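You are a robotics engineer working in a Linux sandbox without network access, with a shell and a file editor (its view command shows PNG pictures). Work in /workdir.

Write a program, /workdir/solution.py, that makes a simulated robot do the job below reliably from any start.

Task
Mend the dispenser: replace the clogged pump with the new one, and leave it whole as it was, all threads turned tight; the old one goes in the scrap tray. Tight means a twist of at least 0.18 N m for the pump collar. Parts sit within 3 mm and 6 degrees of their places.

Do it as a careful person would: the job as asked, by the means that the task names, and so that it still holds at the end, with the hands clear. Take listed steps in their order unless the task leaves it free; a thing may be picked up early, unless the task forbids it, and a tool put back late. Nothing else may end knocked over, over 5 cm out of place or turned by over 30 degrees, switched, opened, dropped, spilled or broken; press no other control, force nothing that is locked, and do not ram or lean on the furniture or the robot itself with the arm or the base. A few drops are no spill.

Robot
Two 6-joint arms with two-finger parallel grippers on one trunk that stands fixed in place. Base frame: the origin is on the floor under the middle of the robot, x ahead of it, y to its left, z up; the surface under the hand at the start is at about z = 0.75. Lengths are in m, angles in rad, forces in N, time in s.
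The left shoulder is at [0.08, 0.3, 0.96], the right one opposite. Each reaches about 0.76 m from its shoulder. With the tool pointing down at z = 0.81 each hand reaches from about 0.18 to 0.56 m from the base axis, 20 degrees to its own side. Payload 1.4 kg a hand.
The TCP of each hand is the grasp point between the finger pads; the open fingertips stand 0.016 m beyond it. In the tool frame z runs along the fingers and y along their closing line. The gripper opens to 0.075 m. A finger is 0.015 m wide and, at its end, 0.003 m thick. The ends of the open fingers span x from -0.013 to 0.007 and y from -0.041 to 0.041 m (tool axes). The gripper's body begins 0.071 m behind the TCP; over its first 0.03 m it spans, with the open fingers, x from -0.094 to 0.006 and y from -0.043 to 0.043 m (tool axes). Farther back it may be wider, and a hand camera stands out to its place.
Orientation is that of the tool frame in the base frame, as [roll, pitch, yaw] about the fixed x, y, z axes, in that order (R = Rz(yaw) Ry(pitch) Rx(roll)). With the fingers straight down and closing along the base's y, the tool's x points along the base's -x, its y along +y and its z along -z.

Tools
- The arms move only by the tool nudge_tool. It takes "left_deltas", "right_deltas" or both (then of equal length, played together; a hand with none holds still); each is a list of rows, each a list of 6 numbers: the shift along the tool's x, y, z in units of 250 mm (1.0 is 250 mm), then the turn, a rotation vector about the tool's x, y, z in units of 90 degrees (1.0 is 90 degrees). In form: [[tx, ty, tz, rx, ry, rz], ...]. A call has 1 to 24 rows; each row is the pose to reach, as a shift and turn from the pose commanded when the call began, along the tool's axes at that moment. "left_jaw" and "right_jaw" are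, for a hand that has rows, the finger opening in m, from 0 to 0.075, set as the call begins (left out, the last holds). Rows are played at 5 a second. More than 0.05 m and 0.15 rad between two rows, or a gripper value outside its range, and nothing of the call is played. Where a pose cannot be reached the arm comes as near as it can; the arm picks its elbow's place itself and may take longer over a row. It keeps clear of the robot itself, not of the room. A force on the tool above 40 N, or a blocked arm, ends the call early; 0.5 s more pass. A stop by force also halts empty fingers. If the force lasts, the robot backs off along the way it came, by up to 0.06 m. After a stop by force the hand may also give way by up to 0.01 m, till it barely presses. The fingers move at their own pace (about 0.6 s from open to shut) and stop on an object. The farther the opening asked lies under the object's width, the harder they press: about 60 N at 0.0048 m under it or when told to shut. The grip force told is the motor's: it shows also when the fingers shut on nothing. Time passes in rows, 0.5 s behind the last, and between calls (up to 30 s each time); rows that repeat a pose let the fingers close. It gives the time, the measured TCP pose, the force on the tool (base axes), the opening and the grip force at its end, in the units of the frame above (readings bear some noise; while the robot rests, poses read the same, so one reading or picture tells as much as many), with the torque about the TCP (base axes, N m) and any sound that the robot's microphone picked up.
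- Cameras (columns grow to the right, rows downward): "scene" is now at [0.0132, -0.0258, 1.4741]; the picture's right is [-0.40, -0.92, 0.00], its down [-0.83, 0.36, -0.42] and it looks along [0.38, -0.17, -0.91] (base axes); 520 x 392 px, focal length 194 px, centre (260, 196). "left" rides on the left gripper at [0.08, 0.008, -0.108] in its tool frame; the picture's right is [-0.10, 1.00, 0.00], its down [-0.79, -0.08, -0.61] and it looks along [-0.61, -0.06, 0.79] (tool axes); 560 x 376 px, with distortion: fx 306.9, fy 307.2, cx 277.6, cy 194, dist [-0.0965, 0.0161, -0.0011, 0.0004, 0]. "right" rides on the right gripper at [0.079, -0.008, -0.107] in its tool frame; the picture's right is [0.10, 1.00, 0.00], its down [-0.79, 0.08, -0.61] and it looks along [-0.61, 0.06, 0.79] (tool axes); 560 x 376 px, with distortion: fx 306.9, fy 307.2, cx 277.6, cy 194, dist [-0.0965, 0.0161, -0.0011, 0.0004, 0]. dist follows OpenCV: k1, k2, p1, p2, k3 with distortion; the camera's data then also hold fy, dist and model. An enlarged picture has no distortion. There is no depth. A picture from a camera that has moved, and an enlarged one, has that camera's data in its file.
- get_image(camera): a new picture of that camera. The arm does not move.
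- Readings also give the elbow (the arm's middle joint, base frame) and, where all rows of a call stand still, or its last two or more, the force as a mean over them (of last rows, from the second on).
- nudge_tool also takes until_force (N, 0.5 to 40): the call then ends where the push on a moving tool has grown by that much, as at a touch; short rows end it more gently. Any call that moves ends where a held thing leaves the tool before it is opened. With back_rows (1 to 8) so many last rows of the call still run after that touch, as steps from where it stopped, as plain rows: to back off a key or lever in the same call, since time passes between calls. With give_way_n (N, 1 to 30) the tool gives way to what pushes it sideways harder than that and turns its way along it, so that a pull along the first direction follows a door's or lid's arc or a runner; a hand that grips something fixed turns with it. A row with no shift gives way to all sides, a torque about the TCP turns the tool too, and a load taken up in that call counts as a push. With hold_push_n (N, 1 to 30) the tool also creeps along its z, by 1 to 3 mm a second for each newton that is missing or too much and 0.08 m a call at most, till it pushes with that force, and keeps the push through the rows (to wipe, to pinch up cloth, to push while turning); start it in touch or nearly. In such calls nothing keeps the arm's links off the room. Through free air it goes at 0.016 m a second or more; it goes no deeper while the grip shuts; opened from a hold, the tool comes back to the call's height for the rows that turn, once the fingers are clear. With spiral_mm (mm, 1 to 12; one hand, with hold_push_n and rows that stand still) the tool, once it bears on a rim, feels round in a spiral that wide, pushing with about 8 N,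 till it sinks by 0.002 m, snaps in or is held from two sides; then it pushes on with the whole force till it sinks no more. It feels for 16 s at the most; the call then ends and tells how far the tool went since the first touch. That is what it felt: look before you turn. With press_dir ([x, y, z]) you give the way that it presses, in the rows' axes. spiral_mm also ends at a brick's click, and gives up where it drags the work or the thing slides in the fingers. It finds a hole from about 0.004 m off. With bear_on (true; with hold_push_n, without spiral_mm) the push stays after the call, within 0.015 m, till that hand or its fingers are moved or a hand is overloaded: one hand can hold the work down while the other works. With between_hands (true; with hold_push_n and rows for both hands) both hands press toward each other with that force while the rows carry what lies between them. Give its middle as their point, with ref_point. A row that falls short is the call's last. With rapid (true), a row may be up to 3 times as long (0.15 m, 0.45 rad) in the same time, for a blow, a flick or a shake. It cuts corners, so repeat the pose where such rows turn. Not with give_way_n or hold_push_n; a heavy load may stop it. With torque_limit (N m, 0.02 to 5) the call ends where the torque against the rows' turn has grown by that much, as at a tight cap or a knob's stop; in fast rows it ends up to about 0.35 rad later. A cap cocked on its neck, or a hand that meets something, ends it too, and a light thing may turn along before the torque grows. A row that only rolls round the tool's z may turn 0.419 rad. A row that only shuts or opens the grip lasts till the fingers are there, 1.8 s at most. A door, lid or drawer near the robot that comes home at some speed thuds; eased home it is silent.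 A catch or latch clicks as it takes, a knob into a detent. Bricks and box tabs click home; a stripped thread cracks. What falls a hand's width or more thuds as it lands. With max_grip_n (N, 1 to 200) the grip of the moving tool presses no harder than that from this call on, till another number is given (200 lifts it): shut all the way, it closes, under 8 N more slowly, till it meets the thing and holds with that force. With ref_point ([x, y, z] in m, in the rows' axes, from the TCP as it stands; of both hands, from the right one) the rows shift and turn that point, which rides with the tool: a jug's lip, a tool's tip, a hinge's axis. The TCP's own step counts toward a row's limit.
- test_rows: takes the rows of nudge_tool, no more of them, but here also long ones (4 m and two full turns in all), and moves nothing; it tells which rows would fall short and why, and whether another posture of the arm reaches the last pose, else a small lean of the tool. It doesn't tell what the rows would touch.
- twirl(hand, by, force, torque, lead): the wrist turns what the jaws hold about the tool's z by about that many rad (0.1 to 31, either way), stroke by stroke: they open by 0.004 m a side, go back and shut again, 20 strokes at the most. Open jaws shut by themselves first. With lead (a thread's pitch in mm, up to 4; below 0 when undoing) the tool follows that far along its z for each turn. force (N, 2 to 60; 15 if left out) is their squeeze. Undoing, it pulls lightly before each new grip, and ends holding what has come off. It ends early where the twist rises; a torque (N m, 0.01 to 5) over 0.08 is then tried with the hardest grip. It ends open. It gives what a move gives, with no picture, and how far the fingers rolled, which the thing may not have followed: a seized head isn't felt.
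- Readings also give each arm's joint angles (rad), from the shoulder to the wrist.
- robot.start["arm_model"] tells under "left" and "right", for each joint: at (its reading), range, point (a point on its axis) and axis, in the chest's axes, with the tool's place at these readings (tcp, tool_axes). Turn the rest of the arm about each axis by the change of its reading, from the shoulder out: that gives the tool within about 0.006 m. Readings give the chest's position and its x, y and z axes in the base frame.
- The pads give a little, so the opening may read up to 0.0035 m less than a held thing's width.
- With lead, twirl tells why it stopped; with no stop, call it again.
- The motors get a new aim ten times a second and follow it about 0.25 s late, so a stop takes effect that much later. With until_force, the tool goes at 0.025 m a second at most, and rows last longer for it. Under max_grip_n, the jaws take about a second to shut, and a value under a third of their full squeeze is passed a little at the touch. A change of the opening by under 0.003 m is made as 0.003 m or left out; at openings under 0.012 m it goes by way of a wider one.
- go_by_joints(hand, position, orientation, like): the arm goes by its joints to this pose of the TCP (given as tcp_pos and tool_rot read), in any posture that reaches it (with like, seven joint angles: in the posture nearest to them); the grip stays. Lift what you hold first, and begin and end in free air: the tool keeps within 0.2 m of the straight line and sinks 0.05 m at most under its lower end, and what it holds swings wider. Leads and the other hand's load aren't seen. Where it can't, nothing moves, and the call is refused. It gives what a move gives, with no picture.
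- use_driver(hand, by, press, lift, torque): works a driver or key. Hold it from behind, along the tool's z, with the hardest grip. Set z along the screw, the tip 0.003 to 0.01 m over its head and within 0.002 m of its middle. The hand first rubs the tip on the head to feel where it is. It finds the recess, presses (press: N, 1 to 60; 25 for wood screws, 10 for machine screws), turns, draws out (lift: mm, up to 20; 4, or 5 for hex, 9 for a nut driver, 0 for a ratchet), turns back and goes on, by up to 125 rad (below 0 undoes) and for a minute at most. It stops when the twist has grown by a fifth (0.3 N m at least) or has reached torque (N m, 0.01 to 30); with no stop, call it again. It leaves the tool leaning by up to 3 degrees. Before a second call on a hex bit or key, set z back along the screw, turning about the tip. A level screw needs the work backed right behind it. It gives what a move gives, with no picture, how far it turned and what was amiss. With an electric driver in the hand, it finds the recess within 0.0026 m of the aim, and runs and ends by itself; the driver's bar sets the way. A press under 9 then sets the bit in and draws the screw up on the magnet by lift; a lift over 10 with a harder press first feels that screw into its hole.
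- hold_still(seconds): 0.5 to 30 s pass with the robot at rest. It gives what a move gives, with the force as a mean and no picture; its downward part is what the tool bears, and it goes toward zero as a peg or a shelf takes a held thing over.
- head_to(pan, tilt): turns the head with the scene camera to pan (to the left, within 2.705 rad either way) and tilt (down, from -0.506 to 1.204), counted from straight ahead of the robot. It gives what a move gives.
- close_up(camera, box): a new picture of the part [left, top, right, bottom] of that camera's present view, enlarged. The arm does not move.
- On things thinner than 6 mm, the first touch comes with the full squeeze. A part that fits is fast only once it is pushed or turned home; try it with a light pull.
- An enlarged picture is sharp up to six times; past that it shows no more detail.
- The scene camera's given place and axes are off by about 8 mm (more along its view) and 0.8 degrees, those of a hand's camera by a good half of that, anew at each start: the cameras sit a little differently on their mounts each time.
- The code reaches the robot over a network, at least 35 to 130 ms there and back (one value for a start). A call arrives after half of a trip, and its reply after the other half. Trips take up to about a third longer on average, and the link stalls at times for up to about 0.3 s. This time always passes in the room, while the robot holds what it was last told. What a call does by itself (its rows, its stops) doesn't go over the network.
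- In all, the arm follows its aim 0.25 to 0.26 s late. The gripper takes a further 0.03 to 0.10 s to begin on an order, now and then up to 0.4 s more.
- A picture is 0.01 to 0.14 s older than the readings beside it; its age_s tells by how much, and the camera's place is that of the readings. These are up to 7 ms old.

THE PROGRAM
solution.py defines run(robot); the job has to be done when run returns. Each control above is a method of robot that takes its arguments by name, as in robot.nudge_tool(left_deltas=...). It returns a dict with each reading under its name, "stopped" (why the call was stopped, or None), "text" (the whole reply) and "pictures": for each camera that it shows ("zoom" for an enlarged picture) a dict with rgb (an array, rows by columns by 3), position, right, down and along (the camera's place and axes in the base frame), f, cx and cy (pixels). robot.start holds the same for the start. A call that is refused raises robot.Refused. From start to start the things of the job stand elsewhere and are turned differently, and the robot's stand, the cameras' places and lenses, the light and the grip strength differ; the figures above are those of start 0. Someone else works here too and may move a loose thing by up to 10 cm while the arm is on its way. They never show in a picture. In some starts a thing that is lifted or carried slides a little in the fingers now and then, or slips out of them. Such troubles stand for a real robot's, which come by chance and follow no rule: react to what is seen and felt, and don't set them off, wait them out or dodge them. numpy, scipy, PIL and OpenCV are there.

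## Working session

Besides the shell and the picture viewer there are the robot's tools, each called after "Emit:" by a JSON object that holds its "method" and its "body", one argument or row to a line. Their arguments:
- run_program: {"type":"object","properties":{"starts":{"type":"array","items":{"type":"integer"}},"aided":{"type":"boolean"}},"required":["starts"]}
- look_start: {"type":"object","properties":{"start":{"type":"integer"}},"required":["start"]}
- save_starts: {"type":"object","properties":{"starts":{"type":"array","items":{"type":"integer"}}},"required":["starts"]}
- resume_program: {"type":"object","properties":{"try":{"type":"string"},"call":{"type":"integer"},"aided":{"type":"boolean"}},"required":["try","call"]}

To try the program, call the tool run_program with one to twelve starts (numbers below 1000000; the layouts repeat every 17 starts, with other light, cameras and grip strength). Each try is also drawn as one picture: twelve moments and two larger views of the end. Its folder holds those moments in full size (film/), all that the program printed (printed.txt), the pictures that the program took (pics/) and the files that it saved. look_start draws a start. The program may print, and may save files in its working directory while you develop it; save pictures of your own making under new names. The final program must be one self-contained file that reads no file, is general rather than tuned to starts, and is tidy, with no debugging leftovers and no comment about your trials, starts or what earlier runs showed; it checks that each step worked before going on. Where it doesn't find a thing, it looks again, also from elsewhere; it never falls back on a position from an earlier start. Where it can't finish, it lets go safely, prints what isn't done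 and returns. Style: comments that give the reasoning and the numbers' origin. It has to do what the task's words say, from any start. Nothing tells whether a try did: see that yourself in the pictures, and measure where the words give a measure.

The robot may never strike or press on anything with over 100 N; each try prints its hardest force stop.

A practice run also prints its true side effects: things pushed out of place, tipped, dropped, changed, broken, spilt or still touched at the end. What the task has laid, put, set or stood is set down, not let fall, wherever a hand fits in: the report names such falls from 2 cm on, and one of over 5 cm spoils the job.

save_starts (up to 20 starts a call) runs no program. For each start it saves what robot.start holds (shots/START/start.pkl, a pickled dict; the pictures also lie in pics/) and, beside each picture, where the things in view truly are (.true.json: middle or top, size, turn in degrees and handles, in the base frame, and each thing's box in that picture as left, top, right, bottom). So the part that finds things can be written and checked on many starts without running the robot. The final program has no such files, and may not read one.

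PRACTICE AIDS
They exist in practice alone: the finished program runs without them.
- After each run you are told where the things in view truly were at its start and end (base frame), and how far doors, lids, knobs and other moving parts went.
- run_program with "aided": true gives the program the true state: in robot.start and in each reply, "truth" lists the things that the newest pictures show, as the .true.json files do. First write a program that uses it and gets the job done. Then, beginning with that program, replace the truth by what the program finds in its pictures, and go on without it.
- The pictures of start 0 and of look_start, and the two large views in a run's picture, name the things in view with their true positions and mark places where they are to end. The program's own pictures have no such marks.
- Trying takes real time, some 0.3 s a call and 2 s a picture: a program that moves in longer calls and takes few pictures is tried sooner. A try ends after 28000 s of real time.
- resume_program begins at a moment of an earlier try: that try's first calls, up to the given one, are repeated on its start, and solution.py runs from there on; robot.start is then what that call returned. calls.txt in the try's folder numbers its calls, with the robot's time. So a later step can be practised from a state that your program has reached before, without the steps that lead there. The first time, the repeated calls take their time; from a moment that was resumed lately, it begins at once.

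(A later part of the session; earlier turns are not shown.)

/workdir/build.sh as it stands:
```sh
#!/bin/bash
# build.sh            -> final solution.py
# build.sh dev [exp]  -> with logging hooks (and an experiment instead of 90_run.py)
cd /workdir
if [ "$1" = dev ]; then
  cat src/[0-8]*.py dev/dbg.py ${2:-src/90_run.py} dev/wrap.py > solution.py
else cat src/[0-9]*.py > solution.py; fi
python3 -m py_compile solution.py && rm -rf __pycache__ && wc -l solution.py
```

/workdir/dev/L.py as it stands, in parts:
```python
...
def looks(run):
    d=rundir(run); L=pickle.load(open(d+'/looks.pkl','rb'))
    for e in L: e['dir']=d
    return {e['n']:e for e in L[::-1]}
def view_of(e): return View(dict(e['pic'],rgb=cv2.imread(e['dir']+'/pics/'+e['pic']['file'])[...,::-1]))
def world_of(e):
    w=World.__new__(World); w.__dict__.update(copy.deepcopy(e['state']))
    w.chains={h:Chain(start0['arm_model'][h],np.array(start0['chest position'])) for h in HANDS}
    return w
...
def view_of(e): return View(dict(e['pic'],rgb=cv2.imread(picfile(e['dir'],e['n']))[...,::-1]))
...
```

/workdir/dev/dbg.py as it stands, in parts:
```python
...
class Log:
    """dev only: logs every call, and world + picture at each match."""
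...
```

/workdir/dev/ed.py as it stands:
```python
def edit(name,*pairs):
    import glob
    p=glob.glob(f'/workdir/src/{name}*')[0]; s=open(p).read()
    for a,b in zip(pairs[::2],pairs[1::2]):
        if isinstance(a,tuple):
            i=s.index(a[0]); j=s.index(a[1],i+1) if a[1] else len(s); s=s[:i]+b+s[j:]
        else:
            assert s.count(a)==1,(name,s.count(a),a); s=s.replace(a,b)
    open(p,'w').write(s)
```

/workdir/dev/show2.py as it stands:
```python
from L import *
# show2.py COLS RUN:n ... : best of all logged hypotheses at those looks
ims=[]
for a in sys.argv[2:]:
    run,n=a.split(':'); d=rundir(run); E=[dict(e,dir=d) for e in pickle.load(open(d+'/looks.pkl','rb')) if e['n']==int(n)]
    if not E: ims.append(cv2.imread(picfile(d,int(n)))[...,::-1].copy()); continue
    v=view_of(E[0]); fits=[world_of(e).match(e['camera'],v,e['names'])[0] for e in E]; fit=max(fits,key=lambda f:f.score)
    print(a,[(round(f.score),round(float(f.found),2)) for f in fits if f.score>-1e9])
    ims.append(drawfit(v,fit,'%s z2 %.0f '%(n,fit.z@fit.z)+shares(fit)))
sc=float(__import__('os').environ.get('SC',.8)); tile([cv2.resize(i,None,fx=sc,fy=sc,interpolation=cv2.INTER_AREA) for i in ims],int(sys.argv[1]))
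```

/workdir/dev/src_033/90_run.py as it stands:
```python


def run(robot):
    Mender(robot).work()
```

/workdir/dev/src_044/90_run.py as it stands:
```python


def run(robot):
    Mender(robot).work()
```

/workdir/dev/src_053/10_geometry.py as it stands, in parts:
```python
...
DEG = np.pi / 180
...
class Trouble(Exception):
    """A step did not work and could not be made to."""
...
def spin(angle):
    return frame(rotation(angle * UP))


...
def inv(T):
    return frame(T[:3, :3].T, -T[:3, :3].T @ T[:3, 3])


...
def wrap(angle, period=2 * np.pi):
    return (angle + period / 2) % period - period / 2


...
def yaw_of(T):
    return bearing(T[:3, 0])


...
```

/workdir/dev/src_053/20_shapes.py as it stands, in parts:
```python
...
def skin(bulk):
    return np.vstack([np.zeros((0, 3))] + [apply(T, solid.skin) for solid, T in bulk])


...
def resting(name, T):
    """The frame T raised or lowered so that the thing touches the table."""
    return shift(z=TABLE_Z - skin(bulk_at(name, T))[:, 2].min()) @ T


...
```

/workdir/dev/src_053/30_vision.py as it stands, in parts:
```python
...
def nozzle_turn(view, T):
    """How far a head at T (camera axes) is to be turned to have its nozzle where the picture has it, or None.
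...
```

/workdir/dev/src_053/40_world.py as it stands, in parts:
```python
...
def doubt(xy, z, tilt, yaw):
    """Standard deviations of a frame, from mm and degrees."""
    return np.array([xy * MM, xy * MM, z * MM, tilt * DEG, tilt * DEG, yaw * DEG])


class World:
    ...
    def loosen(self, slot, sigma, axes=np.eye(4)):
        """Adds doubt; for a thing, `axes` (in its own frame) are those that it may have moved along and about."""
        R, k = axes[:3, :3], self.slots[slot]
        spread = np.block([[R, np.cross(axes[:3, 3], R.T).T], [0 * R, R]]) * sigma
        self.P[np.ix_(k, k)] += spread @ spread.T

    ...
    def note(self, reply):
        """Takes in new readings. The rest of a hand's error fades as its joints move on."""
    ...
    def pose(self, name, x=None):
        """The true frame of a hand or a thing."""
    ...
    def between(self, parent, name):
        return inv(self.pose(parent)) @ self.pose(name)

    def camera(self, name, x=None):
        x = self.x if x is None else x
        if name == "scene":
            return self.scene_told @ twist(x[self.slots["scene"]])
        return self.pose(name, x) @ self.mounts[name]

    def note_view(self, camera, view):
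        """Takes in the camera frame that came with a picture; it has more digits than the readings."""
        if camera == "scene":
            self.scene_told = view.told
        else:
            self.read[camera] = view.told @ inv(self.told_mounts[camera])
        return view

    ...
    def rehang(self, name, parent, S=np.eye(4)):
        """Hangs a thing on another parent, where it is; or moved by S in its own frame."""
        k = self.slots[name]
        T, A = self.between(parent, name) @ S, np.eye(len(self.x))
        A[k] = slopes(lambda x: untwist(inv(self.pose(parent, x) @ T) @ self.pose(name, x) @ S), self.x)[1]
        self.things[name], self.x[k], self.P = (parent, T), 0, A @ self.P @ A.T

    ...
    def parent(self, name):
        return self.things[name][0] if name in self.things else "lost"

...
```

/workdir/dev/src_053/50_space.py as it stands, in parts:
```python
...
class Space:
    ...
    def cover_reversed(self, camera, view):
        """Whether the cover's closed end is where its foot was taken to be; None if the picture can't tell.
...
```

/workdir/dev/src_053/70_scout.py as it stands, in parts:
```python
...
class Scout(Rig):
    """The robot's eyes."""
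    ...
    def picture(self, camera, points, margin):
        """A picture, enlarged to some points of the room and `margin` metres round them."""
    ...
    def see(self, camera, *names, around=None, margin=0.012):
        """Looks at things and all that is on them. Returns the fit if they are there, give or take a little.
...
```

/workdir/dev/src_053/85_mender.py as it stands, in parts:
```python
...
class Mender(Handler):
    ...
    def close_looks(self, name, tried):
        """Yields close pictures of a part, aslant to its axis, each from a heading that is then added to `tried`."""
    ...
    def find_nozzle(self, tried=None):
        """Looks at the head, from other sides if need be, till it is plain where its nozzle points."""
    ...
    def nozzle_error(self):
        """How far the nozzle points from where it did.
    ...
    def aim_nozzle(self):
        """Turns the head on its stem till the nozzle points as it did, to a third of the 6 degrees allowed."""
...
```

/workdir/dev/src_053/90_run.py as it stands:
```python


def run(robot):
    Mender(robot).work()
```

View /workdir/runs/053_start104/film.png

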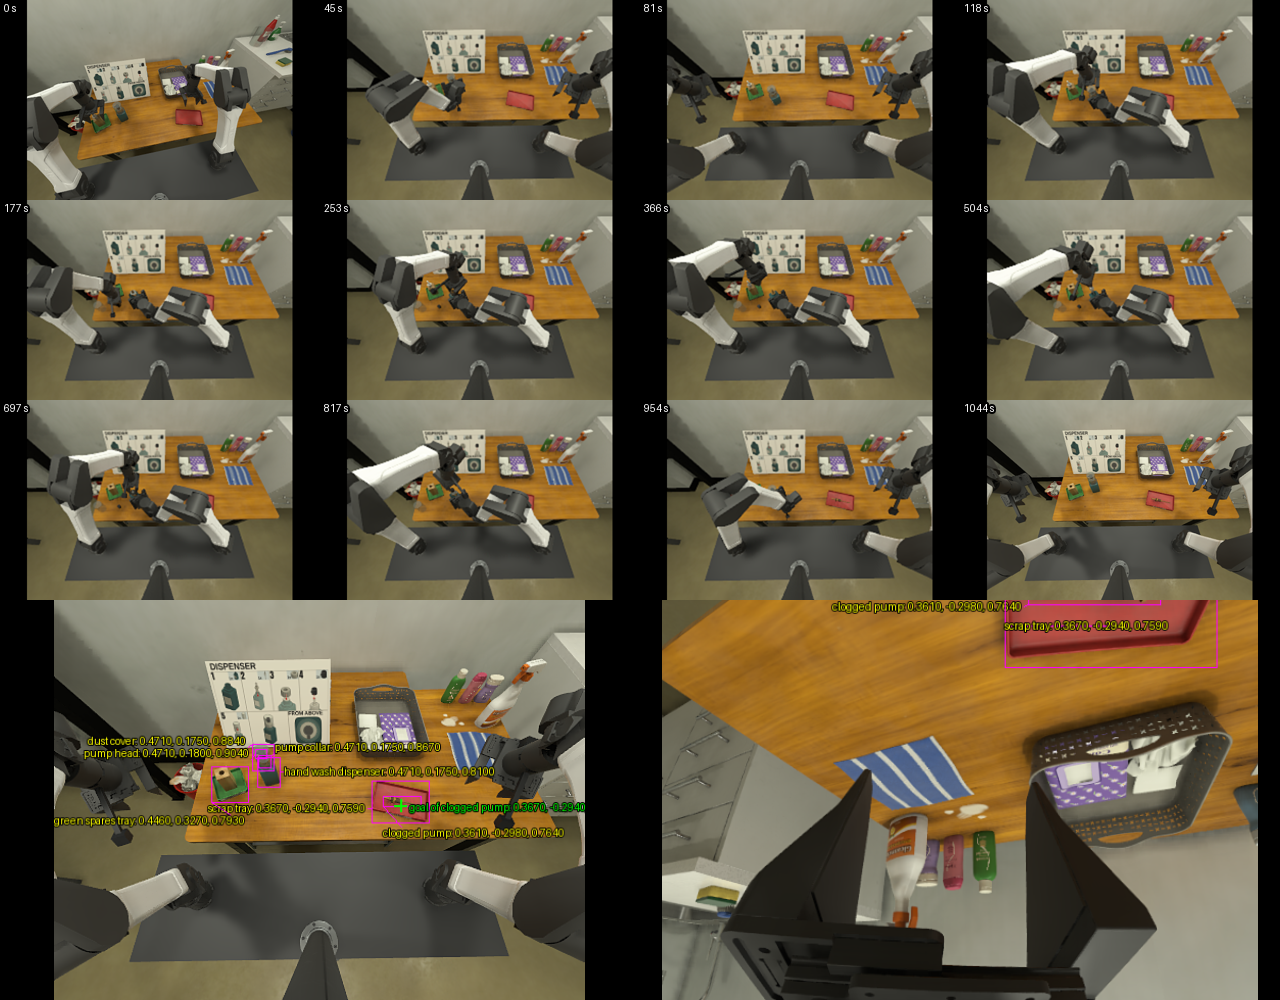

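```bash
cd /workdir/dev; cat > /tmp/c.py <<'E'
from L import *
import itertools
Log.say=lambda *a:0
def seeon(w,view):
    s=Scout.__new__(Scout); s.world=w; s.picture=lambda *a:w.note_view('left',view)
    return s.see('left','head',around=np.zeros((1,3)))
rel=lambda w:wrap(yaw_of(w.between('bottle','head')),np.pi/2)/DEG
def chain(L,ns,db=0,dh=0):
    w=world_of(L[ns[0]]); out=[]
    w.rehang('bottle',w.parent('bottle'),spin(db*DEG)); w.rehang('head','bottle',spin(dh*DEG))
    w.loosen('bottle',doubt(0,0,0,6)); w.loosen('head',doubt(0,0,0,8))
    for n in ns:
        w.note(L[n]['state']['readings'])
        f=seeon(w,view_of(L[n])); seeon(w,view_of(L[n+1])); r2=rel(w)
        t=nozzle_turn(view_of(L[n+1]),inv(w.camera('left'))@w.pose('head'))
        k=w.slots['head'][5]
        out.append('fit %.1f noz %s sd %.1f g %d'%(r2,'-' if t is None else '%.1f'%(r2+t/DEG),np.sqrt(w.P[k,k])/DEG,f.gain['bottle']))
    return ' | '.join(out)
L=looks('053_start104')
for ns in ((615,618),(618,615),(635,638),(638,635)): print(ns,chain(L,ns))
L=looks('053_start105')
for ns in ((611,614,617),(617,614,611)): print(ns,chain(L,ns))
L=looks('052')
for ns in ((3,21),(21,3),(3,27),(27,3),(9,27),(27,9),(9,30),(30,9),(15,30)): print(ns,chain(L,ns,3,2))
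E
PYTHONPATH=.:$PYTHONPATH python3 /tmp/c.py; SC=1 PYTHONPATH=.:$PYTHONPATH python3 show2.py 3 053_start104:635 053_start104:638 053_start104:639
```

```text
(615, 618) fit -0.0 noz -0.0 sd 0.8 g 39 | fit 0.1 noz 2.2 sd 0.7 g 1
(618, 615) fit 4.5 noz 6.3 sd 1.8 g 3 | fit 3.2 noz 1.7 sd 0.8 g 39
(635, 638) fit -1.9 noz -1.8 sd 0.8 g 41 | fit -1.8 noz -0.4 sd 0.7 g 3
(638, 635) fit 0.2 noz 1.6 sd 1.4 g 4 | fit -0.4 noz -0.2 sd 0.7 g 36
(611, 614, 617) fit -0.1 noz -0.4 sd 0.8 g 33 | fit 0.1 noz - sd 0.6 g 30 | fit 0.2 noz -1.5 sd 0.5 g 7
(617, 614, 611) fit 2.0 noz 0.0 sd 1.0 g 6 | fit 2.0 noz - sd 0.7 g 29 | fit 1.8 noz 1.4 sd 0.6 g 27
pics 22 calls 21
(3, 21) fit 2.0 noz -0.5 sd 1.0 g 27 | fit 1.9 noz -1.7 sd 0.8 g 22
(21, 3) fit -2.9 noz -2.2 sd 0.8 g 21 | fit -2.7 noz -1.0 sd 0.6 g 29
(3, 27) fit 2.0 noz -0.5 sd 1.0 g 27 | fit 1.8 noz -1.2 sd 0.8 g 18
(27, 3) fit -2.1 noz -2.2 sd 0.8 g 24 | fit -1.9 noz -1.3 sd 0.6 g 30
(9, 27) fit -3.1 noz -2.4 sd 0.8 g 47 | fit -2.9 noz -2.7 sd 0.6 g 23
(27, 9) fit -2.1 noz -2.2 sd 0.8 g 24 | fit -2.4 noz -1.9 sd 0.5 g 48
(9, 30) fit -3.1 noz -2.4 sd 0.8 g 47 | fit -3.3 noz - sd 0.6 g 25
(30, 9) fit -3.6 noz - sd 0.7 g 25 | fit -3.5 noz -2.7 sd 0.5 g 49
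(15, 30) fit -4.3 noz -4.3 sd 0.8 g 29 | fit -4.2 noz - sd 0.6 g 22
053_start104:635 [(113, 0.89)]
053_start104:638 [(76, 0.86)]
053_start104:639 [(119, 0.8), (120, 0.8), (121, 0.81)]
```

View /workdir/m.png

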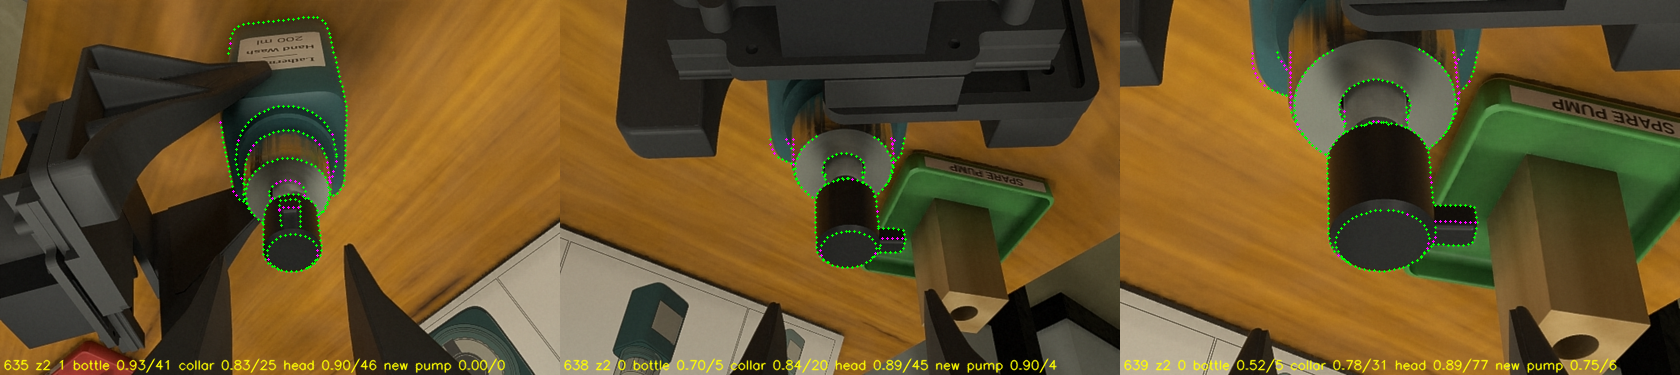

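```bash
cd /workdir/dev; cat > /tmp/e.py <<'E'
from ed import edit
edit('85',
'''"""Yields close pictures of a part, aslant to its axis, each from a heading that is then added to `tried`."""''',
'''"""Yields fits to close pictures of a part, aslant to its axis, from headings that are added to `tried`."""''',
'''around=world.skin(name), margin=0.02).view''','''around=world.skin(name), margin=0.02)''',
'''        for view in self.close_looks(name, []):
            there =''','''        for fit in self.close_looks(name, []):
            there =''',
'''[(view, None, resting(name, there @ turn @ centred), doubt(3, 1, 1, 6))''','''[(fit.view, None, resting(name, there @ turn @ centred), doubt(3, 1, 1, 6))''',
'''cover_reversed("left", view)''','''cover_reversed("left", fit.view)''',
('''    def find_nozzle(''','''        raise Trouble("the head's nozzle'''),
'''    def find_nozzle(self, tried=None):
        """Looks at the head, from other sides if need be, till it is plain where its nozzle points. Returns the fit."""
        world = self.world
        for fit in self.close_looks("head", [] if tried is None else tried):
            turn = nozzle_turn(fit.view, inv(world.camera("left")) @ world.pose("head"))
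            if turn is not None:
                world.rehang("head", world.parent("head"), spin(turn))
                return fit
''',
('''    def nozzle_error(self):''','''    def aim_nozzle('''),
'''    def nozzle_error(self):
        """How far the nozzle points from where it did, give or take 1.5 degrees."""
        world, tried = self.world, []
        for _ in range(3):
            # The bottle turns a little in the holder's fingers, so both turns are taken from one picture.
            world.loosen("bottle", doubt(0, 0, 0, 6))
            world.loosen("head", doubt(0, 0, 0, 8))
            if self.find_nozzle(tried).gain["bottle"] > 12:  # about 25 from a side where the holder doesn't hide it
                break
        return yaw_of(inv(self.seats["head"]) @ world.between("bottle", "head"))

''',
'''to a third of the 6 degrees''','''to a quarter of the 6 degrees''',
'''(2 if turns_left else 4)''','''(1.5 if turns_left else 3.5)''')
E
PYTHONPATH=.:$PYTHONPATH python3 /tmp/e.py; cd ..; awk 'length>120' src/*.py; ./build.sh dev
```

```text
2449 solution.py
```

Emit:
{"method": "run_program", "body": {
  "starts": [106,107,108,109,110,111,112,113,114,115]
}}

```text
start 106: the program ran to its end; ended at 973 s after 797 calls; force stops 0; side effects: none; picture: runs/054_start106/film.png
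truly, at the start (base frame, m): hand wash dispenser middle [0.5, 0.136, 0.81], turned -47.0 degrees; pump head middle [0.496, 0.133, 0.904], turned -47.0 degrees; pump collar middle [0.5, 0.136, 0.867], turned -47.0 degrees; dust cover middle [0.5, 0.136, 0.884], turned -47.0 degrees; clogged pump middle [0.5, 0.136, 0.839], turned -47.0 degrees; disp scrap top [0.452, -0.176, 0.754], turned -101.0 degrees; green spares tray middle [0.508, 0.401, 0.793], turned -125.0 degrees; scrap tray middle [0.452, -0.176, 0.759], turned -101.0 degrees; leaflet middle [0.724, 0.231, 0.883], turned -88.0 degrees; crumpled wet wipe middle [0.694, -0.176, 0.762], its own corners [[0.628, -0.137, 0.778], [0.66, -0.213, 0.753], [0.73, -0.23, 0.77], [0.719, -0.133, 0.753]], 54% lying open; fresh wet wipe middle [0.74, -0.291, 0.76], its own corners [[0.664, -0.272, 0.76], [0.665, -0.31, 0.76], [0.815, -0.31, 0.76], [0.814, -0.272, 0.76]], 65% lying open; pack of wet wipes middle [0.74, -0.292, 0.759]; plastic basket middle [0.773, -0.243, 0.788], turned -90.0 degrees; dish cloth middle [0.643, -0.592, 0.751], its own corners [[0.548, -0.493, 0.751], [0.543, -0.681, 0.751], [0.731, -0.688, 0.751], [0.737, -0.5, 0.751]], 100% lying open
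truly, at the end (base frame, m): hand wash dispenser middle [0.506, 0.13, 0.81], turned -48.0 degrees; new pump middle [0.506, 0.131, 0.839], turned -141.0 degrees; pump head middle [0.503, 0.128, 0.904], turned -48.0 degrees; pump collar middle [0.506, 0.13, 0.867], turned -36.0 degrees; dust cover middle [0.506, 0.13, 0.884], turned -70.0 degrees; clogged pump middle [0.444, -0.178, 0.764], turned 1.0 degrees; disp scrap top [0.447, -0.177, 0.754], turned -99.0 degrees; green spares tray middle [0.508, 0.401, 0.793], turned -125.0 degrees; scrap tray middle [0.447, -0.177, 0.759], turned -99.0 degrees
truly, parts that move: foot talc flip lid turns from 0 (shut) to 150 (open) degrees: -0 at the start, -0 to -0 on the way, -0 at the end
the cover is not where it was; looking again
the dispenser is mended

start 107: the program ran to its end; ended at 938 s after 741 calls; force stops 0; side effects: none; picture: runs/054_start107/film.png
truly, at the start (base frame, m): hand wash dispenser middle [0.435, 0.193, 0.81], turned -123.0 degrees; new pump middle [0.483, 0.355, 0.826], turned -76.0 degrees; pump head middle [0.432, 0.195, 0.904], turned -123.0 degrees; pump collar middle [0.435, 0.193, 0.867], turned -123.0 degrees; dust cover middle [0.435, 0.193, 0.884], turned -123.0 degrees; clogged pump middle [0.435, 0.193, 0.839], turned -123.0 degrees; disp scrap top [0.457, -0.265, 0.754], turned -91.0 degrees; green spares tray middle [0.483, 0.354, 0.793], turned -76.0 degrees; scrap tray middle [0.457, -0.265, 0.759], turned -91.0 degrees; crumpled wet wipe middle [0.644, -0.226, 0.762], its own corners [[0.578, -0.187, 0.778], [0.61, -0.263, 0.753], [0.68, -0.28, 0.77], [0.669, -0.183, 0.753]], 54% lying open; fresh wet wipe middle [0.69, -0.341, 0.76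], its own corners [[0.614, -0.322, 0.76], [0.615, -0.36, 0.76], [0.765, -0.36, 0.76], [0.764, -0.322, 0.76]], 65% lying open; pack of wet wipes middle [0.69, -0.342, 0.759]; leaflet middle [0.693, 0.123, 0.883], turned -87.0 degrees; plastic basket middle [0.723, -0.293, 0.788], turned -90.0 degrees; folded wet wipe middle [0.758, -0.22, 0.755], its own corners [[0.725, -0.182, 0.753], [0.724, -0.182, 0.753], [0.725, -0.183, 0.754], [0.726, -0.182, 0.754]], 27% lying open; dish cloth middle [0.593, -0.642, 0.751], its own corners [[0.498, -0.543, 0.751], [0.493, -0.731, 0.751], [0.681, -0.738, 0.751], [0.687, -0.55, 0.751]], 100% lying open
truly, at the end (base frame, m): hand wash dispenser middle [0.445, 0.186, 0.81], turned -124.0 degrees; new pump middle [0.446, 0.186, 0.839], turned -70.0 degrees; pump head middle [0.442, 0.188, 0.904], turned -122.0 degrees; pump collar middle [0.445, 0.186, 0.867], turned -162.0 degrees; dust cover middle [0.445, 0.186, 0.884], turned -149.0 degrees; clogged pump middle [0.453, -0.266, 0.764], turned -174.0 degrees; disp scrap top [0.457, -0.265, 0.754], turned -91.0 degrees; green spares tray middle [0.482, 0.354, 0.793], turned -76.0 degrees; scrap tray middle [0.457, -0.265, 0.759], turned -91.0 degrees
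the dispenser is mended

start 108: the program ran to its end; ended at 959 s after 723 calls; force stops 0; side effects: none; picture: runs/054_start108/film.png
truly, at the start (base frame, m): hand wash dispenser middle [0.408, 0.053, 0.81], turned -99.0 degrees; new pump middle [0.451, 0.292, 0.826], turned -67.0 degrees; pump head middle [0.404, 0.054, 0.904], turned -99.0 degrees; pump collar middle [0.408, 0.053, 0.867], turned -99.0 degrees; dust cover middle [0.408, 0.053, 0.884], turned -99.0 degrees; disp scrap top [0.37, -0.369, 0.754], turned -59.0 degrees; green spares tray middle [0.451, 0.292, 0.793], turned -67.0 degrees; scrap tray middle [0.37, -0.369, 0.759], turned -59.0 degrees; crumpled wet wipe middle [0.644, -0.276, 0.762], its own corners [[0.578, -0.237, 0.778], [0.61, -0.313, 0.753], [0.68, -0.33, 0.77], [0.669, -0.233, 0.753]], 54% lying open; fresh wet wipe middle [0.69, -0.391, 0.76], its own corners [[0.614, -0.372, 0.76], [0.615, -0.41, 0.76], [0.765, -0.41, 0.76], [0.764, -0.372, 0.76]], 65% lying open; pack of wet wipes middle [0.69, -0.392, 0.759]; leaflet middle [0.678, 0.12, 0.883], turned -93.0 degrees; plastic basket middle [0.723, -0.343, 0.788], turned -90.0 degrees; folded wet wipe middle [0.758, -0.27, 0.755], its own corners [[0.725, -0.232, 0.753], [0.724, -0.232, 0.753], [0.725, -0.233, 0.754], [0.726, -0.232, 0.754]], 27% lying open
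truly, at the end (base frame, m): hand wash dispenser middle [0.408, 0.049, 0.81], turned -99.0 degrees; new pump middle [0.409, 0.049, 0.839], turned -129.0 degrees; pump head middle [0.404, 0.05, 0.904], turned -100.0 degrees; pump collar middle [0.408, 0.049, 0.867], turned -111.0 degrees; dust cover middle [0.408, 0.049, 0.884], turned -129.0 degrees; clogged pump middle [0.368, -0.367, 0.764], turned -154.0 degrees; disp scrap top [0.369, -0.369, 0.754], turned -59.0 degrees; scrap tray middle [0.369, -0.369, 0.759], turned -59.0 degrees; green spares tray middle [0.45, 0.292, 0.793], turned -67.0 degrees
the dispenser is mended

start 109: the program ran to its end; ended at 940 s after 723 calls; force stops 0; side effects: none; picture: runs/054_start109/film.png
truly, at the start (base frame, m): hand wash dispenser middle [0.3, 0.167, 0.81], turned -66.0 degrees; new pump middle [0.397, 0.393, 0.826], turned -59.0 degrees; pump head middle [0.296, 0.165, 0.904], turned -66.0 degrees; pump collar middle [0.3, 0.167, 0.867], turned -66.0 degrees; dust cover middle [0.3, 0.167, 0.884], turned -66.0 degrees; disp scrap top [0.347, -0.179, 0.754], turned -85.0 degrees; green spares tray middle [0.397, 0.393, 0.793], turned -59.0 degrees; scrap tray middle [0.347, -0.179, 0.759], turned -85.0 degrees; leaflet middle [0.648, 0.222, 0.883], turned -92.0 degrees; crumpled wet wipe middle [0.594, -0.176, 0.762], its own corners [[0.528, -0.137, 0.778], [0.56, -0.213, 0.753], [0.63, -0.23, 0.77], [0.619, -0.133, 0.753]], 54% lying open; fresh wet wipe middle [0.64, -0.291, 0.76], its own corners [[0.564, -0.272, 0.76], [0.565, -0.31, 0.76], [0.715, -0.31, 0.76], [0.714, -0.272, 0.76]], 65% lying open; pack of wet wipes middle [0.64, -0.292, 0.759]; plastic basket middle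 [0.673, -0.243, 0.788], turned -90.0 degrees; dish cloth middle [0.543, -0.592, 0.751], its own corners [[0.448, -0.493, 0.751], [0.443, -0.681, 0.751], [0.631, -0.688, 0.751], [0.637, -0.5, 0.751]], 100% lying open; folded wet wipe middle [0.708, -0.17, 0.755], its own corners [[0.675, -0.132, 0.753], [0.674, -0.132, 0.753], [0.675, -0.133, 0.754], [0.676, -0.132, 0.754]], 27% lying open; elbow rub bottle middle [0.801, 0.171, 0.815], turned -94.0 degrees
truly, at the end (base frame, m): hand wash dispenser middle [0.298, 0.165, 0.81], turned -67.0 degrees; new pump middle [0.298, 0.165, 0.839], turned 0.0 degrees; pump head middle [0.295, 0.164, 0.904], turned -67.0 degrees; pump collar middle [0.298, 0.165, 0.867], turned -150.0 degrees; dust cover middle [0.298, 0.165, 0.884], turned -78.0 degrees; clogged pump middle [0.345, -0.185, 0.764], turned -172.0 degrees; disp scrap top [0.347, -0.179, 0.754], turned -85.0 degrees; green spares tray middle [0.396, 0.393, 0.793], turned -59.0 degrees; scrap tray middle [0.347, -0.179, 0.759], turned -85.0 degrees; dish cloth middle [0.543, -0.592, 0.751], its own corners [[0.448, -0.493, 0.751], [0.443, -0.681, 0.751], [0.631, -0.688, 0.751], [0.637, -0.5, 0.751]], 100% lying open
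the dispenser is mended

start 110: the program ran to its end; ended at 1068 s after 843 calls; force stops 0; side effects: none; picture: runs/054_start110/film.png
truly, at the start (base frame, m): hand wash dispenser middle [0.341, -0.074, 0.81], turned -81.0 degrees; new pump middle [0.409, 0.167, 0.826], turned -57.0 degrees; pump head middle [0.337, -0.074, 0.904], turned -81.0 degrees; pump collar middle [0.341, -0.074, 0.867], turned -81.0 degrees; dust cover middle [0.341, -0.074, 0.884], turned -81.0 degrees; disp scrap top [0.332, -0.357, 0.754], turned -88.0 degrees; scrap tray middle [0.332, -0.357, 0.759], turned -88.0 degrees; green spares tray middle [0.409, 0.167, 0.793], turned -57.0 degrees; crumpled wet wipe middle [0.594, -0.326, 0.762], its own corners [[0.528, -0.287, 0.778], [0.56, -0.363, 0.753], [0.63, -0.38, 0.77], [0.619, -0.283, 0.753]], 54% lying open; pack of wet wipes middle [0.64, -0.442, 0.759]; plastic basket middle [0.673, -0.393, 0.788], turned -90.0 degrees; leaflet middle [0.643, 0.093, 0.883], turned -84.0 degrees; folded wet wipe middle [0.708, -0.32, 0.755], its own corners [[0.675, -0.282, 0.753], [0.674, -0.282, 0.753], [0.675, -0.283, 0.754], [0.676, -0.282, 0.754]], 27% lying open
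truly, at the end (base frame, m): hand wash dispenser middle [0.336, -0.072, 0.81], turned -82.0 degrees; new pump middle [0.336, -0.072, 0.839], turned -95.0 degrees; pump head middle [0.332, -0.072, 0.904], turned -81.0 degrees; pump collar middle [0.336, -0.072, 0.867], turned -107.0 degrees; dust cover middle [0.336, -0.072, 0.884], turned -90.0 degrees; clogged pump middle [0.337, -0.353, 0.764], turned 156.0 degrees; disp scrap top [0.33, -0.356, 0.754], turned -89.0 degrees; scrap tray middle [0.33, -0.356, 0.759], turned -89.0 degrees; green spares tray middle [0.408, 0.168, 0.793], turned -57.0 degrees; crumpled wet wipe middle [0.594, -0.326, 0.762], its own corners [[0.528, -0.287, 0.778], [0.56, -0.363, 0.753], [0.63, -0.38, 0.77], [0.619, -0.283, 0.753]], 54% lying open; fresh wet wipe middle [0.64, -0.441, 0.76], its own corners [[0.564, -0.422, 0.76], [0.565, -0.46, 0.76], [0.715, -0.46, 0.76], [0.714, -0.422, 0.76]], 65% lying open; pack of wet wipes middle [0.64, -0.442, 0.759]
truly, parts that move: foot talc flip lid turns from 0 (shut) to 150 (open) degrees: -0 at the start, -0 to -0 on the way, -0 at the end
something is in the right hand's way; looking again
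something is in the right hand's way; looking again
the dispenser is mended

start 111: the program ran to its end; ended at 922 s after 712 calls; force stops 0; side effects: none; picture: runs/054_start111/film.png
truly, at the start (base frame, m): hand wash dispenser middle [0.505, 0.114, 0.81], turned -49.0 degrees; new pump middle [0.553, 0.345, 0.826], turned -94.0 degrees; pump head middle [0.502, 0.112, 0.904], turned -49.0 degrees; pump collar middle [0.505, 0.114, 0.867], turned -49.0 degrees; dust cover middle [0.505, 0.114, 0.884], turned -49.0 degrees; clogged pump middle [0.505, 0.114, 0.839], turned -49.0 degrees; disp scrap top [0.493, -0.332, 0.754], turned -81.0 degrees; scrap tray middle [0.493, -0.332, 0.759], turned -81.0 degrees; green spares tray middle [0.553, 0.345, 0.793], turned -94.0 degrees; leaflet middle [0.762, 0.21, 0.883], turned -89.0 degrees; crumpled wet wipe middle [0.744, -0.226, 0.762], its own corners [[0.678, -0.187, 0.778], [0.71, -0.263, 0.753], [0.78, -0.28, 0.77], [0.769, -0.183, 0.753]], 54% lying open; fresh wet wipe middle [0.79, -0.341, 0.76], its own corners [[0.714, -0.322, 0.76], [0.715, -0.36, 0.76], [0.865, -0.36, 0.76], [0.864, -0.322, 0.76]], 65% lying open; pack of wet wipes middle [0.79, -0.342, 0.759]; plastic basket middle [0.823, -0.293, 0.788], turned -90.0 degrees
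truly, at the end (base frame, m): hand wash dispenser middle [0.509, 0.113, 0.81], turned -49.0 degrees; new pump middle [0.509, 0.113, 0.839], turned -79.0 degrees; pump head middle [0.507, 0.11, 0.904], turned -50.0 degrees; pump collar middle [0.509, 0.113, 0.867], turned -91.0 degrees; dust cover middle [0.509, 0.113, 0.884], turned -78.0 degrees; clogged pump middle [0.491, -0.333, 0.764], turned -177.0 degrees; disp scrap top [0.493, -0.332, 0.754], turned -81.0 degrees; scrap tray middle [0.493, -0.332, 0.759], turned -81.0 degrees; green spares tray middle [0.553, 0.345, 0.793], turned -94.0 degrees
the dispenser is mended

start 112: the program ran to its end; ended at 948 s after 750 calls; force stops 0; side effects: none; picture: runs/054_start112/film.png
truly, at the start (base frame, m): hand wash dispenser middle [0.462, 0.227, 0.81], turned -67.0 degrees; new pump middle [0.579, 0.306, 0.826], turned -84.0 degrees; pump head middle [0.458, 0.225, 0.904], turned -67.0 degrees; pump collar middle [0.462, 0.227, 0.867], turned -67.0 degrees; dust cover middle [0.462, 0.227, 0.884], turned -67.0 degrees; clogged pump middle [0.462, 0.227, 0.839], turned -67.0 degrees; disp scrap top [0.465, -0.294, 0.754], turned -64.0 degrees; scrap tray middle [0.465, -0.294, 0.759], turned -64.0 degrees; green spares tray middle [0.579, 0.306, 0.793], turned -84.0 degrees; crumpled wet wipe middle [0.694, -0.176, 0.762], its own corners [[0.628, -0.137, 0.778], [0.66, -0.213, 0.753], [0.73, -0.23, 0.77], [0.719, -0.133, 0.753]], 54% lying open; fresh wet wipe middle [0.74, -0.291, 0.76], its own corners [[0.664, -0.272, 0.76], [0.665, -0.31, 0.76], [0.815, -0.31, 0.76], [0.814, -0.272, 0.76]], 65% lying open; pack of wet wipes middle [0.74, -0.292, 0.759]; plastic basket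 middle [0.773, -0.243, 0.788], turned -90.0 degrees; dish cloth middle [0.643, -0.592, 0.751], its own corners [[0.548, -0.493, 0.751], [0.543, -0.681, 0.751], [0.731, -0.688, 0.751], [0.737, -0.5, 0.751]], 100% lying open; folded wet wipe middle [0.808, -0.17, 0.755], its own corners [[0.775, -0.132, 0.753], [0.774, -0.132, 0.753], [0.775, -0.133, 0.754], [0.776, -0.132, 0.754]], 27% lying open
truly, at the end (base frame, m): hand wash dispenser middle [0.47, 0.23, 0.81], turned -66.0 degrees; new pump middle [0.469, 0.23, 0.839], turned 178.0 degrees; pump head middle [0.466, 0.228, 0.904], turned -66.0 degrees; pump collar middle [0.47, 0.23, 0.867], turned -56.0 degrees; dust cover middle [0.47, 0.23, 0.884], turned -84.0 degrees; clogged pump middle [0.463, -0.291, 0.764], turned -5.0 degrees; disp scrap top [0.465, -0.294, 0.754], turned -64.0 degrees; scrap tray middle [0.465, -0.294, 0.759], turned -64.0 degrees; green spares tray middle [0.579, 0.306, 0.793], turned -84.0 degrees
the dispenser is mended

start 113: the program ran to its end; ended at 1086 s after 902 calls; force stops 0; side effects: none; picture: runs/054_start113/film.png
truly, at the start (base frame, m): hand wash dispenser middle [0.531, 0.244, 0.81], turned -48.0 degrees; pump head middle [0.528, 0.241, 0.904], turned -48.0 degrees; pump collar middle [0.531, 0.244, 0.867], turned -48.0 degrees; dust cover middle [0.531, 0.244, 0.884], turned -48.0 degrees; clogged pump middle [0.531, 0.244, 0.839], turned -48.0 degrees; disp scrap top [0.415, -0.298, 0.754], turned -118.0 degrees; scrap tray middle [0.415, -0.298, 0.759], turned -118.0 degrees; green spares tray middle [0.5, 0.4, 0.793], turned -96.0 degrees; crumpled wet wipe middle [0.644, -0.176, 0.762], its own corners [[0.578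, -0.137, 0.778], [0.61, -0.213, 0.753], [0.68, -0.23, 0.77], [0.669, -0.133, 0.753]], 54% lying open; fresh wet wipe middle [0.69, -0.291, 0.76], its own corners [[0.614, -0.272, 0.76], [0.615, -0.31, 0.76], [0.765, -0.31, 0.76], [0.764, -0.272, 0.76]], 65% lying open; pack of wet wipes middle [0.69, -0.292, 0.759]; leaflet middle [0.701, 0.131, 0.883], turned -93.0 degrees; plastic basket middle [0.723, -0.243, 0.788], turned -90.0 degrees; dish cloth middle [0.593, -0.592, 0.751], its own corners [[0.498, -0.493, 0.751], [0.493, -0.681, 0.751], [0.681, -0.688, 0.751], [0.687, -0.5, 0.751]], 100% lying open; folded wet wipe middle [0.758, -0.17, 0.755], its own corners [[0.725, -0.132, 0.753], [0.724, -0.132, 0.753], [0.725, -0.133, 0.754], [0.726, -0.132, 0.754]], 27% lying open
truly, at the end (base frame, m): hand wash dispenser middle [0.536, 0.238, 0.81], turned -51.0 degrees; new pump middle [0.537, 0.237, 0.839], turned -127.0 degrees; pump head middle [0.534, 0.235, 0.904], turned -47.0 degrees; pump collar middle [0.536, 0.238, 0.867], turned 5.0 degrees; dust cover middle [0.536, 0.238, 0.884], turned -82.0 degrees; clogged pump middle [0.407, -0.297, 0.764], turned -19.0 degrees; disp scrap top [0.415, -0.299, 0.754], turned -118.0 degrees; scrap tray middle [0.415, -0.299, 0.759], turned -118.0 degrees; green spares tray middle [0.5, 0.4, 0.793], turned -96.0 degrees; dish cloth middle [0.593, -0.592, 0.751], its own corners [[0.498, -0.493, 0.751], [0.493, -0.681, 0.751], [0.681, -0.688, 0.751], [0.687, -0.5, 0.751]], 100% lying open
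the head does not sit right; looking again
the dispenser is mended

start 114: the program ran to its end; ended at 938 s after 753 calls; force stops 0; side effects: none; picture: runs/054_start114/film.png
truly, at the start (base frame, m): hand wash dispenser middle [0.417, -0.098, 0.81], turned -54.0 degrees; new pump middle [0.393, 0.188, 0.826], turned -77.0 degrees; pump head middle [0.413, -0.101, 0.904], turned -54.0 degrees; pump collar middle [0.417, -0.098, 0.867], turned -54.0 degrees; dust cover middle [0.417, -0.098, 0.884], turned -54.0 degrees; disp scrap top [0.377, -0.457, 0.754], turned -99.0 degrees; green spares tray middle [0.393, 0.188, 0.793], turned -77.0 degrees; scrap tray middle [0.377, -0.457, 0.759], turned -99.0 degrees; crumpled wet wipe middle [0.594, -0.326, 0.762], its own corners [[0.528, -0.287, 0.778], [0.56, -0.363, 0.753], [0.63, -0.38, 0.77], [0.619, -0.283, 0.753]], 54% lying open; fresh wet wipe middle [0.64, -0.441, 0.76], its own corners [[0.564, -0.422, 0.76], [0.565, -0.46, 0.76], [0.715, -0.46, 0.76], [0.714, -0.422, 0.76]], 65% lying open; pack of wet wipes middle [0.64, -0.442, 0.759]; plastic basket middle [0.673, -0.393, 0.788], turned -90.0 degrees; folded wet wipe middle [0.708, -0.32, 0.755], its own corners [[0.675, -0.282, 0.753], [0.674, -0.282, 0.753], [0.675, -0.283, 0.754], [0.676, -0.282, 0.754]], 27% lying open; leaflet middle [0.646, 0.023, 0.883], turned -90.0 degrees
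truly, at the end (base frame, m): hand wash dispenser middle [0.425, -0.102, 0.81], turned -55.0 degrees; new pump middle [0.425, -0.102, 0.839], turned -80.0 degrees; pump head middle [0.421, -0.104, 0.904], turned -54.0 degrees; pump collar middle [0.425, -0.102, 0.867], turned -35.0 degrees; dust cover middle [0.425, -0.102, 0.884], turned -148.0 degrees; clogged pump middle [0.38, -0.454, 0.764], turned 170.0 degrees; disp scrap top [0.377, -0.457, 0.754], turned -99.0 degrees; scrap tray middle [0.377, -0.457, 0.759], turned -99.0 degrees; green spares tray middle [0.392, 0.188, 0.793], turned -77.0 degrees; crumpled wet wipe middle [0.594, -0.326, 0.762], its own corners [[0.528, -0.287, 0.778], [0.56, -0.363, 0.753], [0.63, -0.38, 0.77], [0.619, -0.283, 0.753]], 54% lying open
truly, parts that move: spray bottle trigger turns from 0 (shut) to 20 (open) degrees: -0 at the start, -0 to -0 on the way, -0 at the end
the dispenser is mended

start 115: the program ran to its end; ended at 971 s after 785 calls; force stops 0; side effects: none; picture: runs/054_start115/film.png
truly, at the start (base frame, m): hand wash dispenser middle [0.489, 0.082, 0.81], turned -160.0 degrees; new pump middle [0.491, 0.288, 0.826], turned -67.0 degrees; pump head middle [0.488, 0.086, 0.904], turned -160.0 degrees; pump collar middle [0.489, 0.082, 0.867], turned -160.0 degrees; dust cover middle [0.489, 0.082, 0.884], turned -160.0 degrees; clogged pump middle [0.489, 0.082, 0.839], turned -160.0 degrees; disp scrap top [0.371, -0.328, 0.754], turned -84.0 degrees; scrap tray middle [0.371, -0.328, 0.759], turned -84.0 degrees; green spares tray middle [0.491, 0.288, 0.793], turned -67.0 degrees; crumpled wet wipe middle [0.644, -0.276, 0.762], its own corners [[0.578, -0.237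, 0.778], [0.61, -0.313, 0.753], [0.68, -0.33, 0.77], [0.669, -0.233, 0.753]], 54% lying open; fresh wet wipe middle [0.69, -0.391, 0.76], its own corners [[0.614, -0.372, 0.76], [0.615, -0.41, 0.76], [0.765, -0.41, 0.76], [0.764, -0.372, 0.76]], 65% lying open; pack of wet wipes middle [0.69, -0.392, 0.759]; plastic basket middle [0.723, -0.343, 0.788], turned -90.0 degrees; folded wet wipe middle [0.758, -0.27, 0.755], its own corners [[0.725, -0.232, 0.753], [0.724, -0.232, 0.753], [0.725, -0.233, 0.754], [0.726, -0.232, 0.754]], 27% lying open; leaflet middle [0.709, 0.031, 0.883], turned -91.0 degrees
truly, at the end (base frame, m): hand wash dispenser middle [0.486, 0.075, 0.81], turned -163.0 degrees; new pump middle [0.487, 0.074, 0.839], turned -101.0 degrees; pump head middle [0.487, 0.079, 0.904], turned -168.0 degrees; pump collar middle [0.486, 0.075, 0.867], turned -163.0 degrees; dust cover middle [0.486, 0.075, 0.884], turned 168.0 degrees; clogged pump middle [0.372, -0.326, 0.764], turned 22.0 degrees; disp scrap top [0.371, -0.328, 0.754], turned -84.0 degrees; scrap tray middle [0.371, -0.328, 0.759], turned -84.0 degrees; green spares tray middle [0.49, 0.288, 0.793], turned -67.0 degrees
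the dispenser is mended
```

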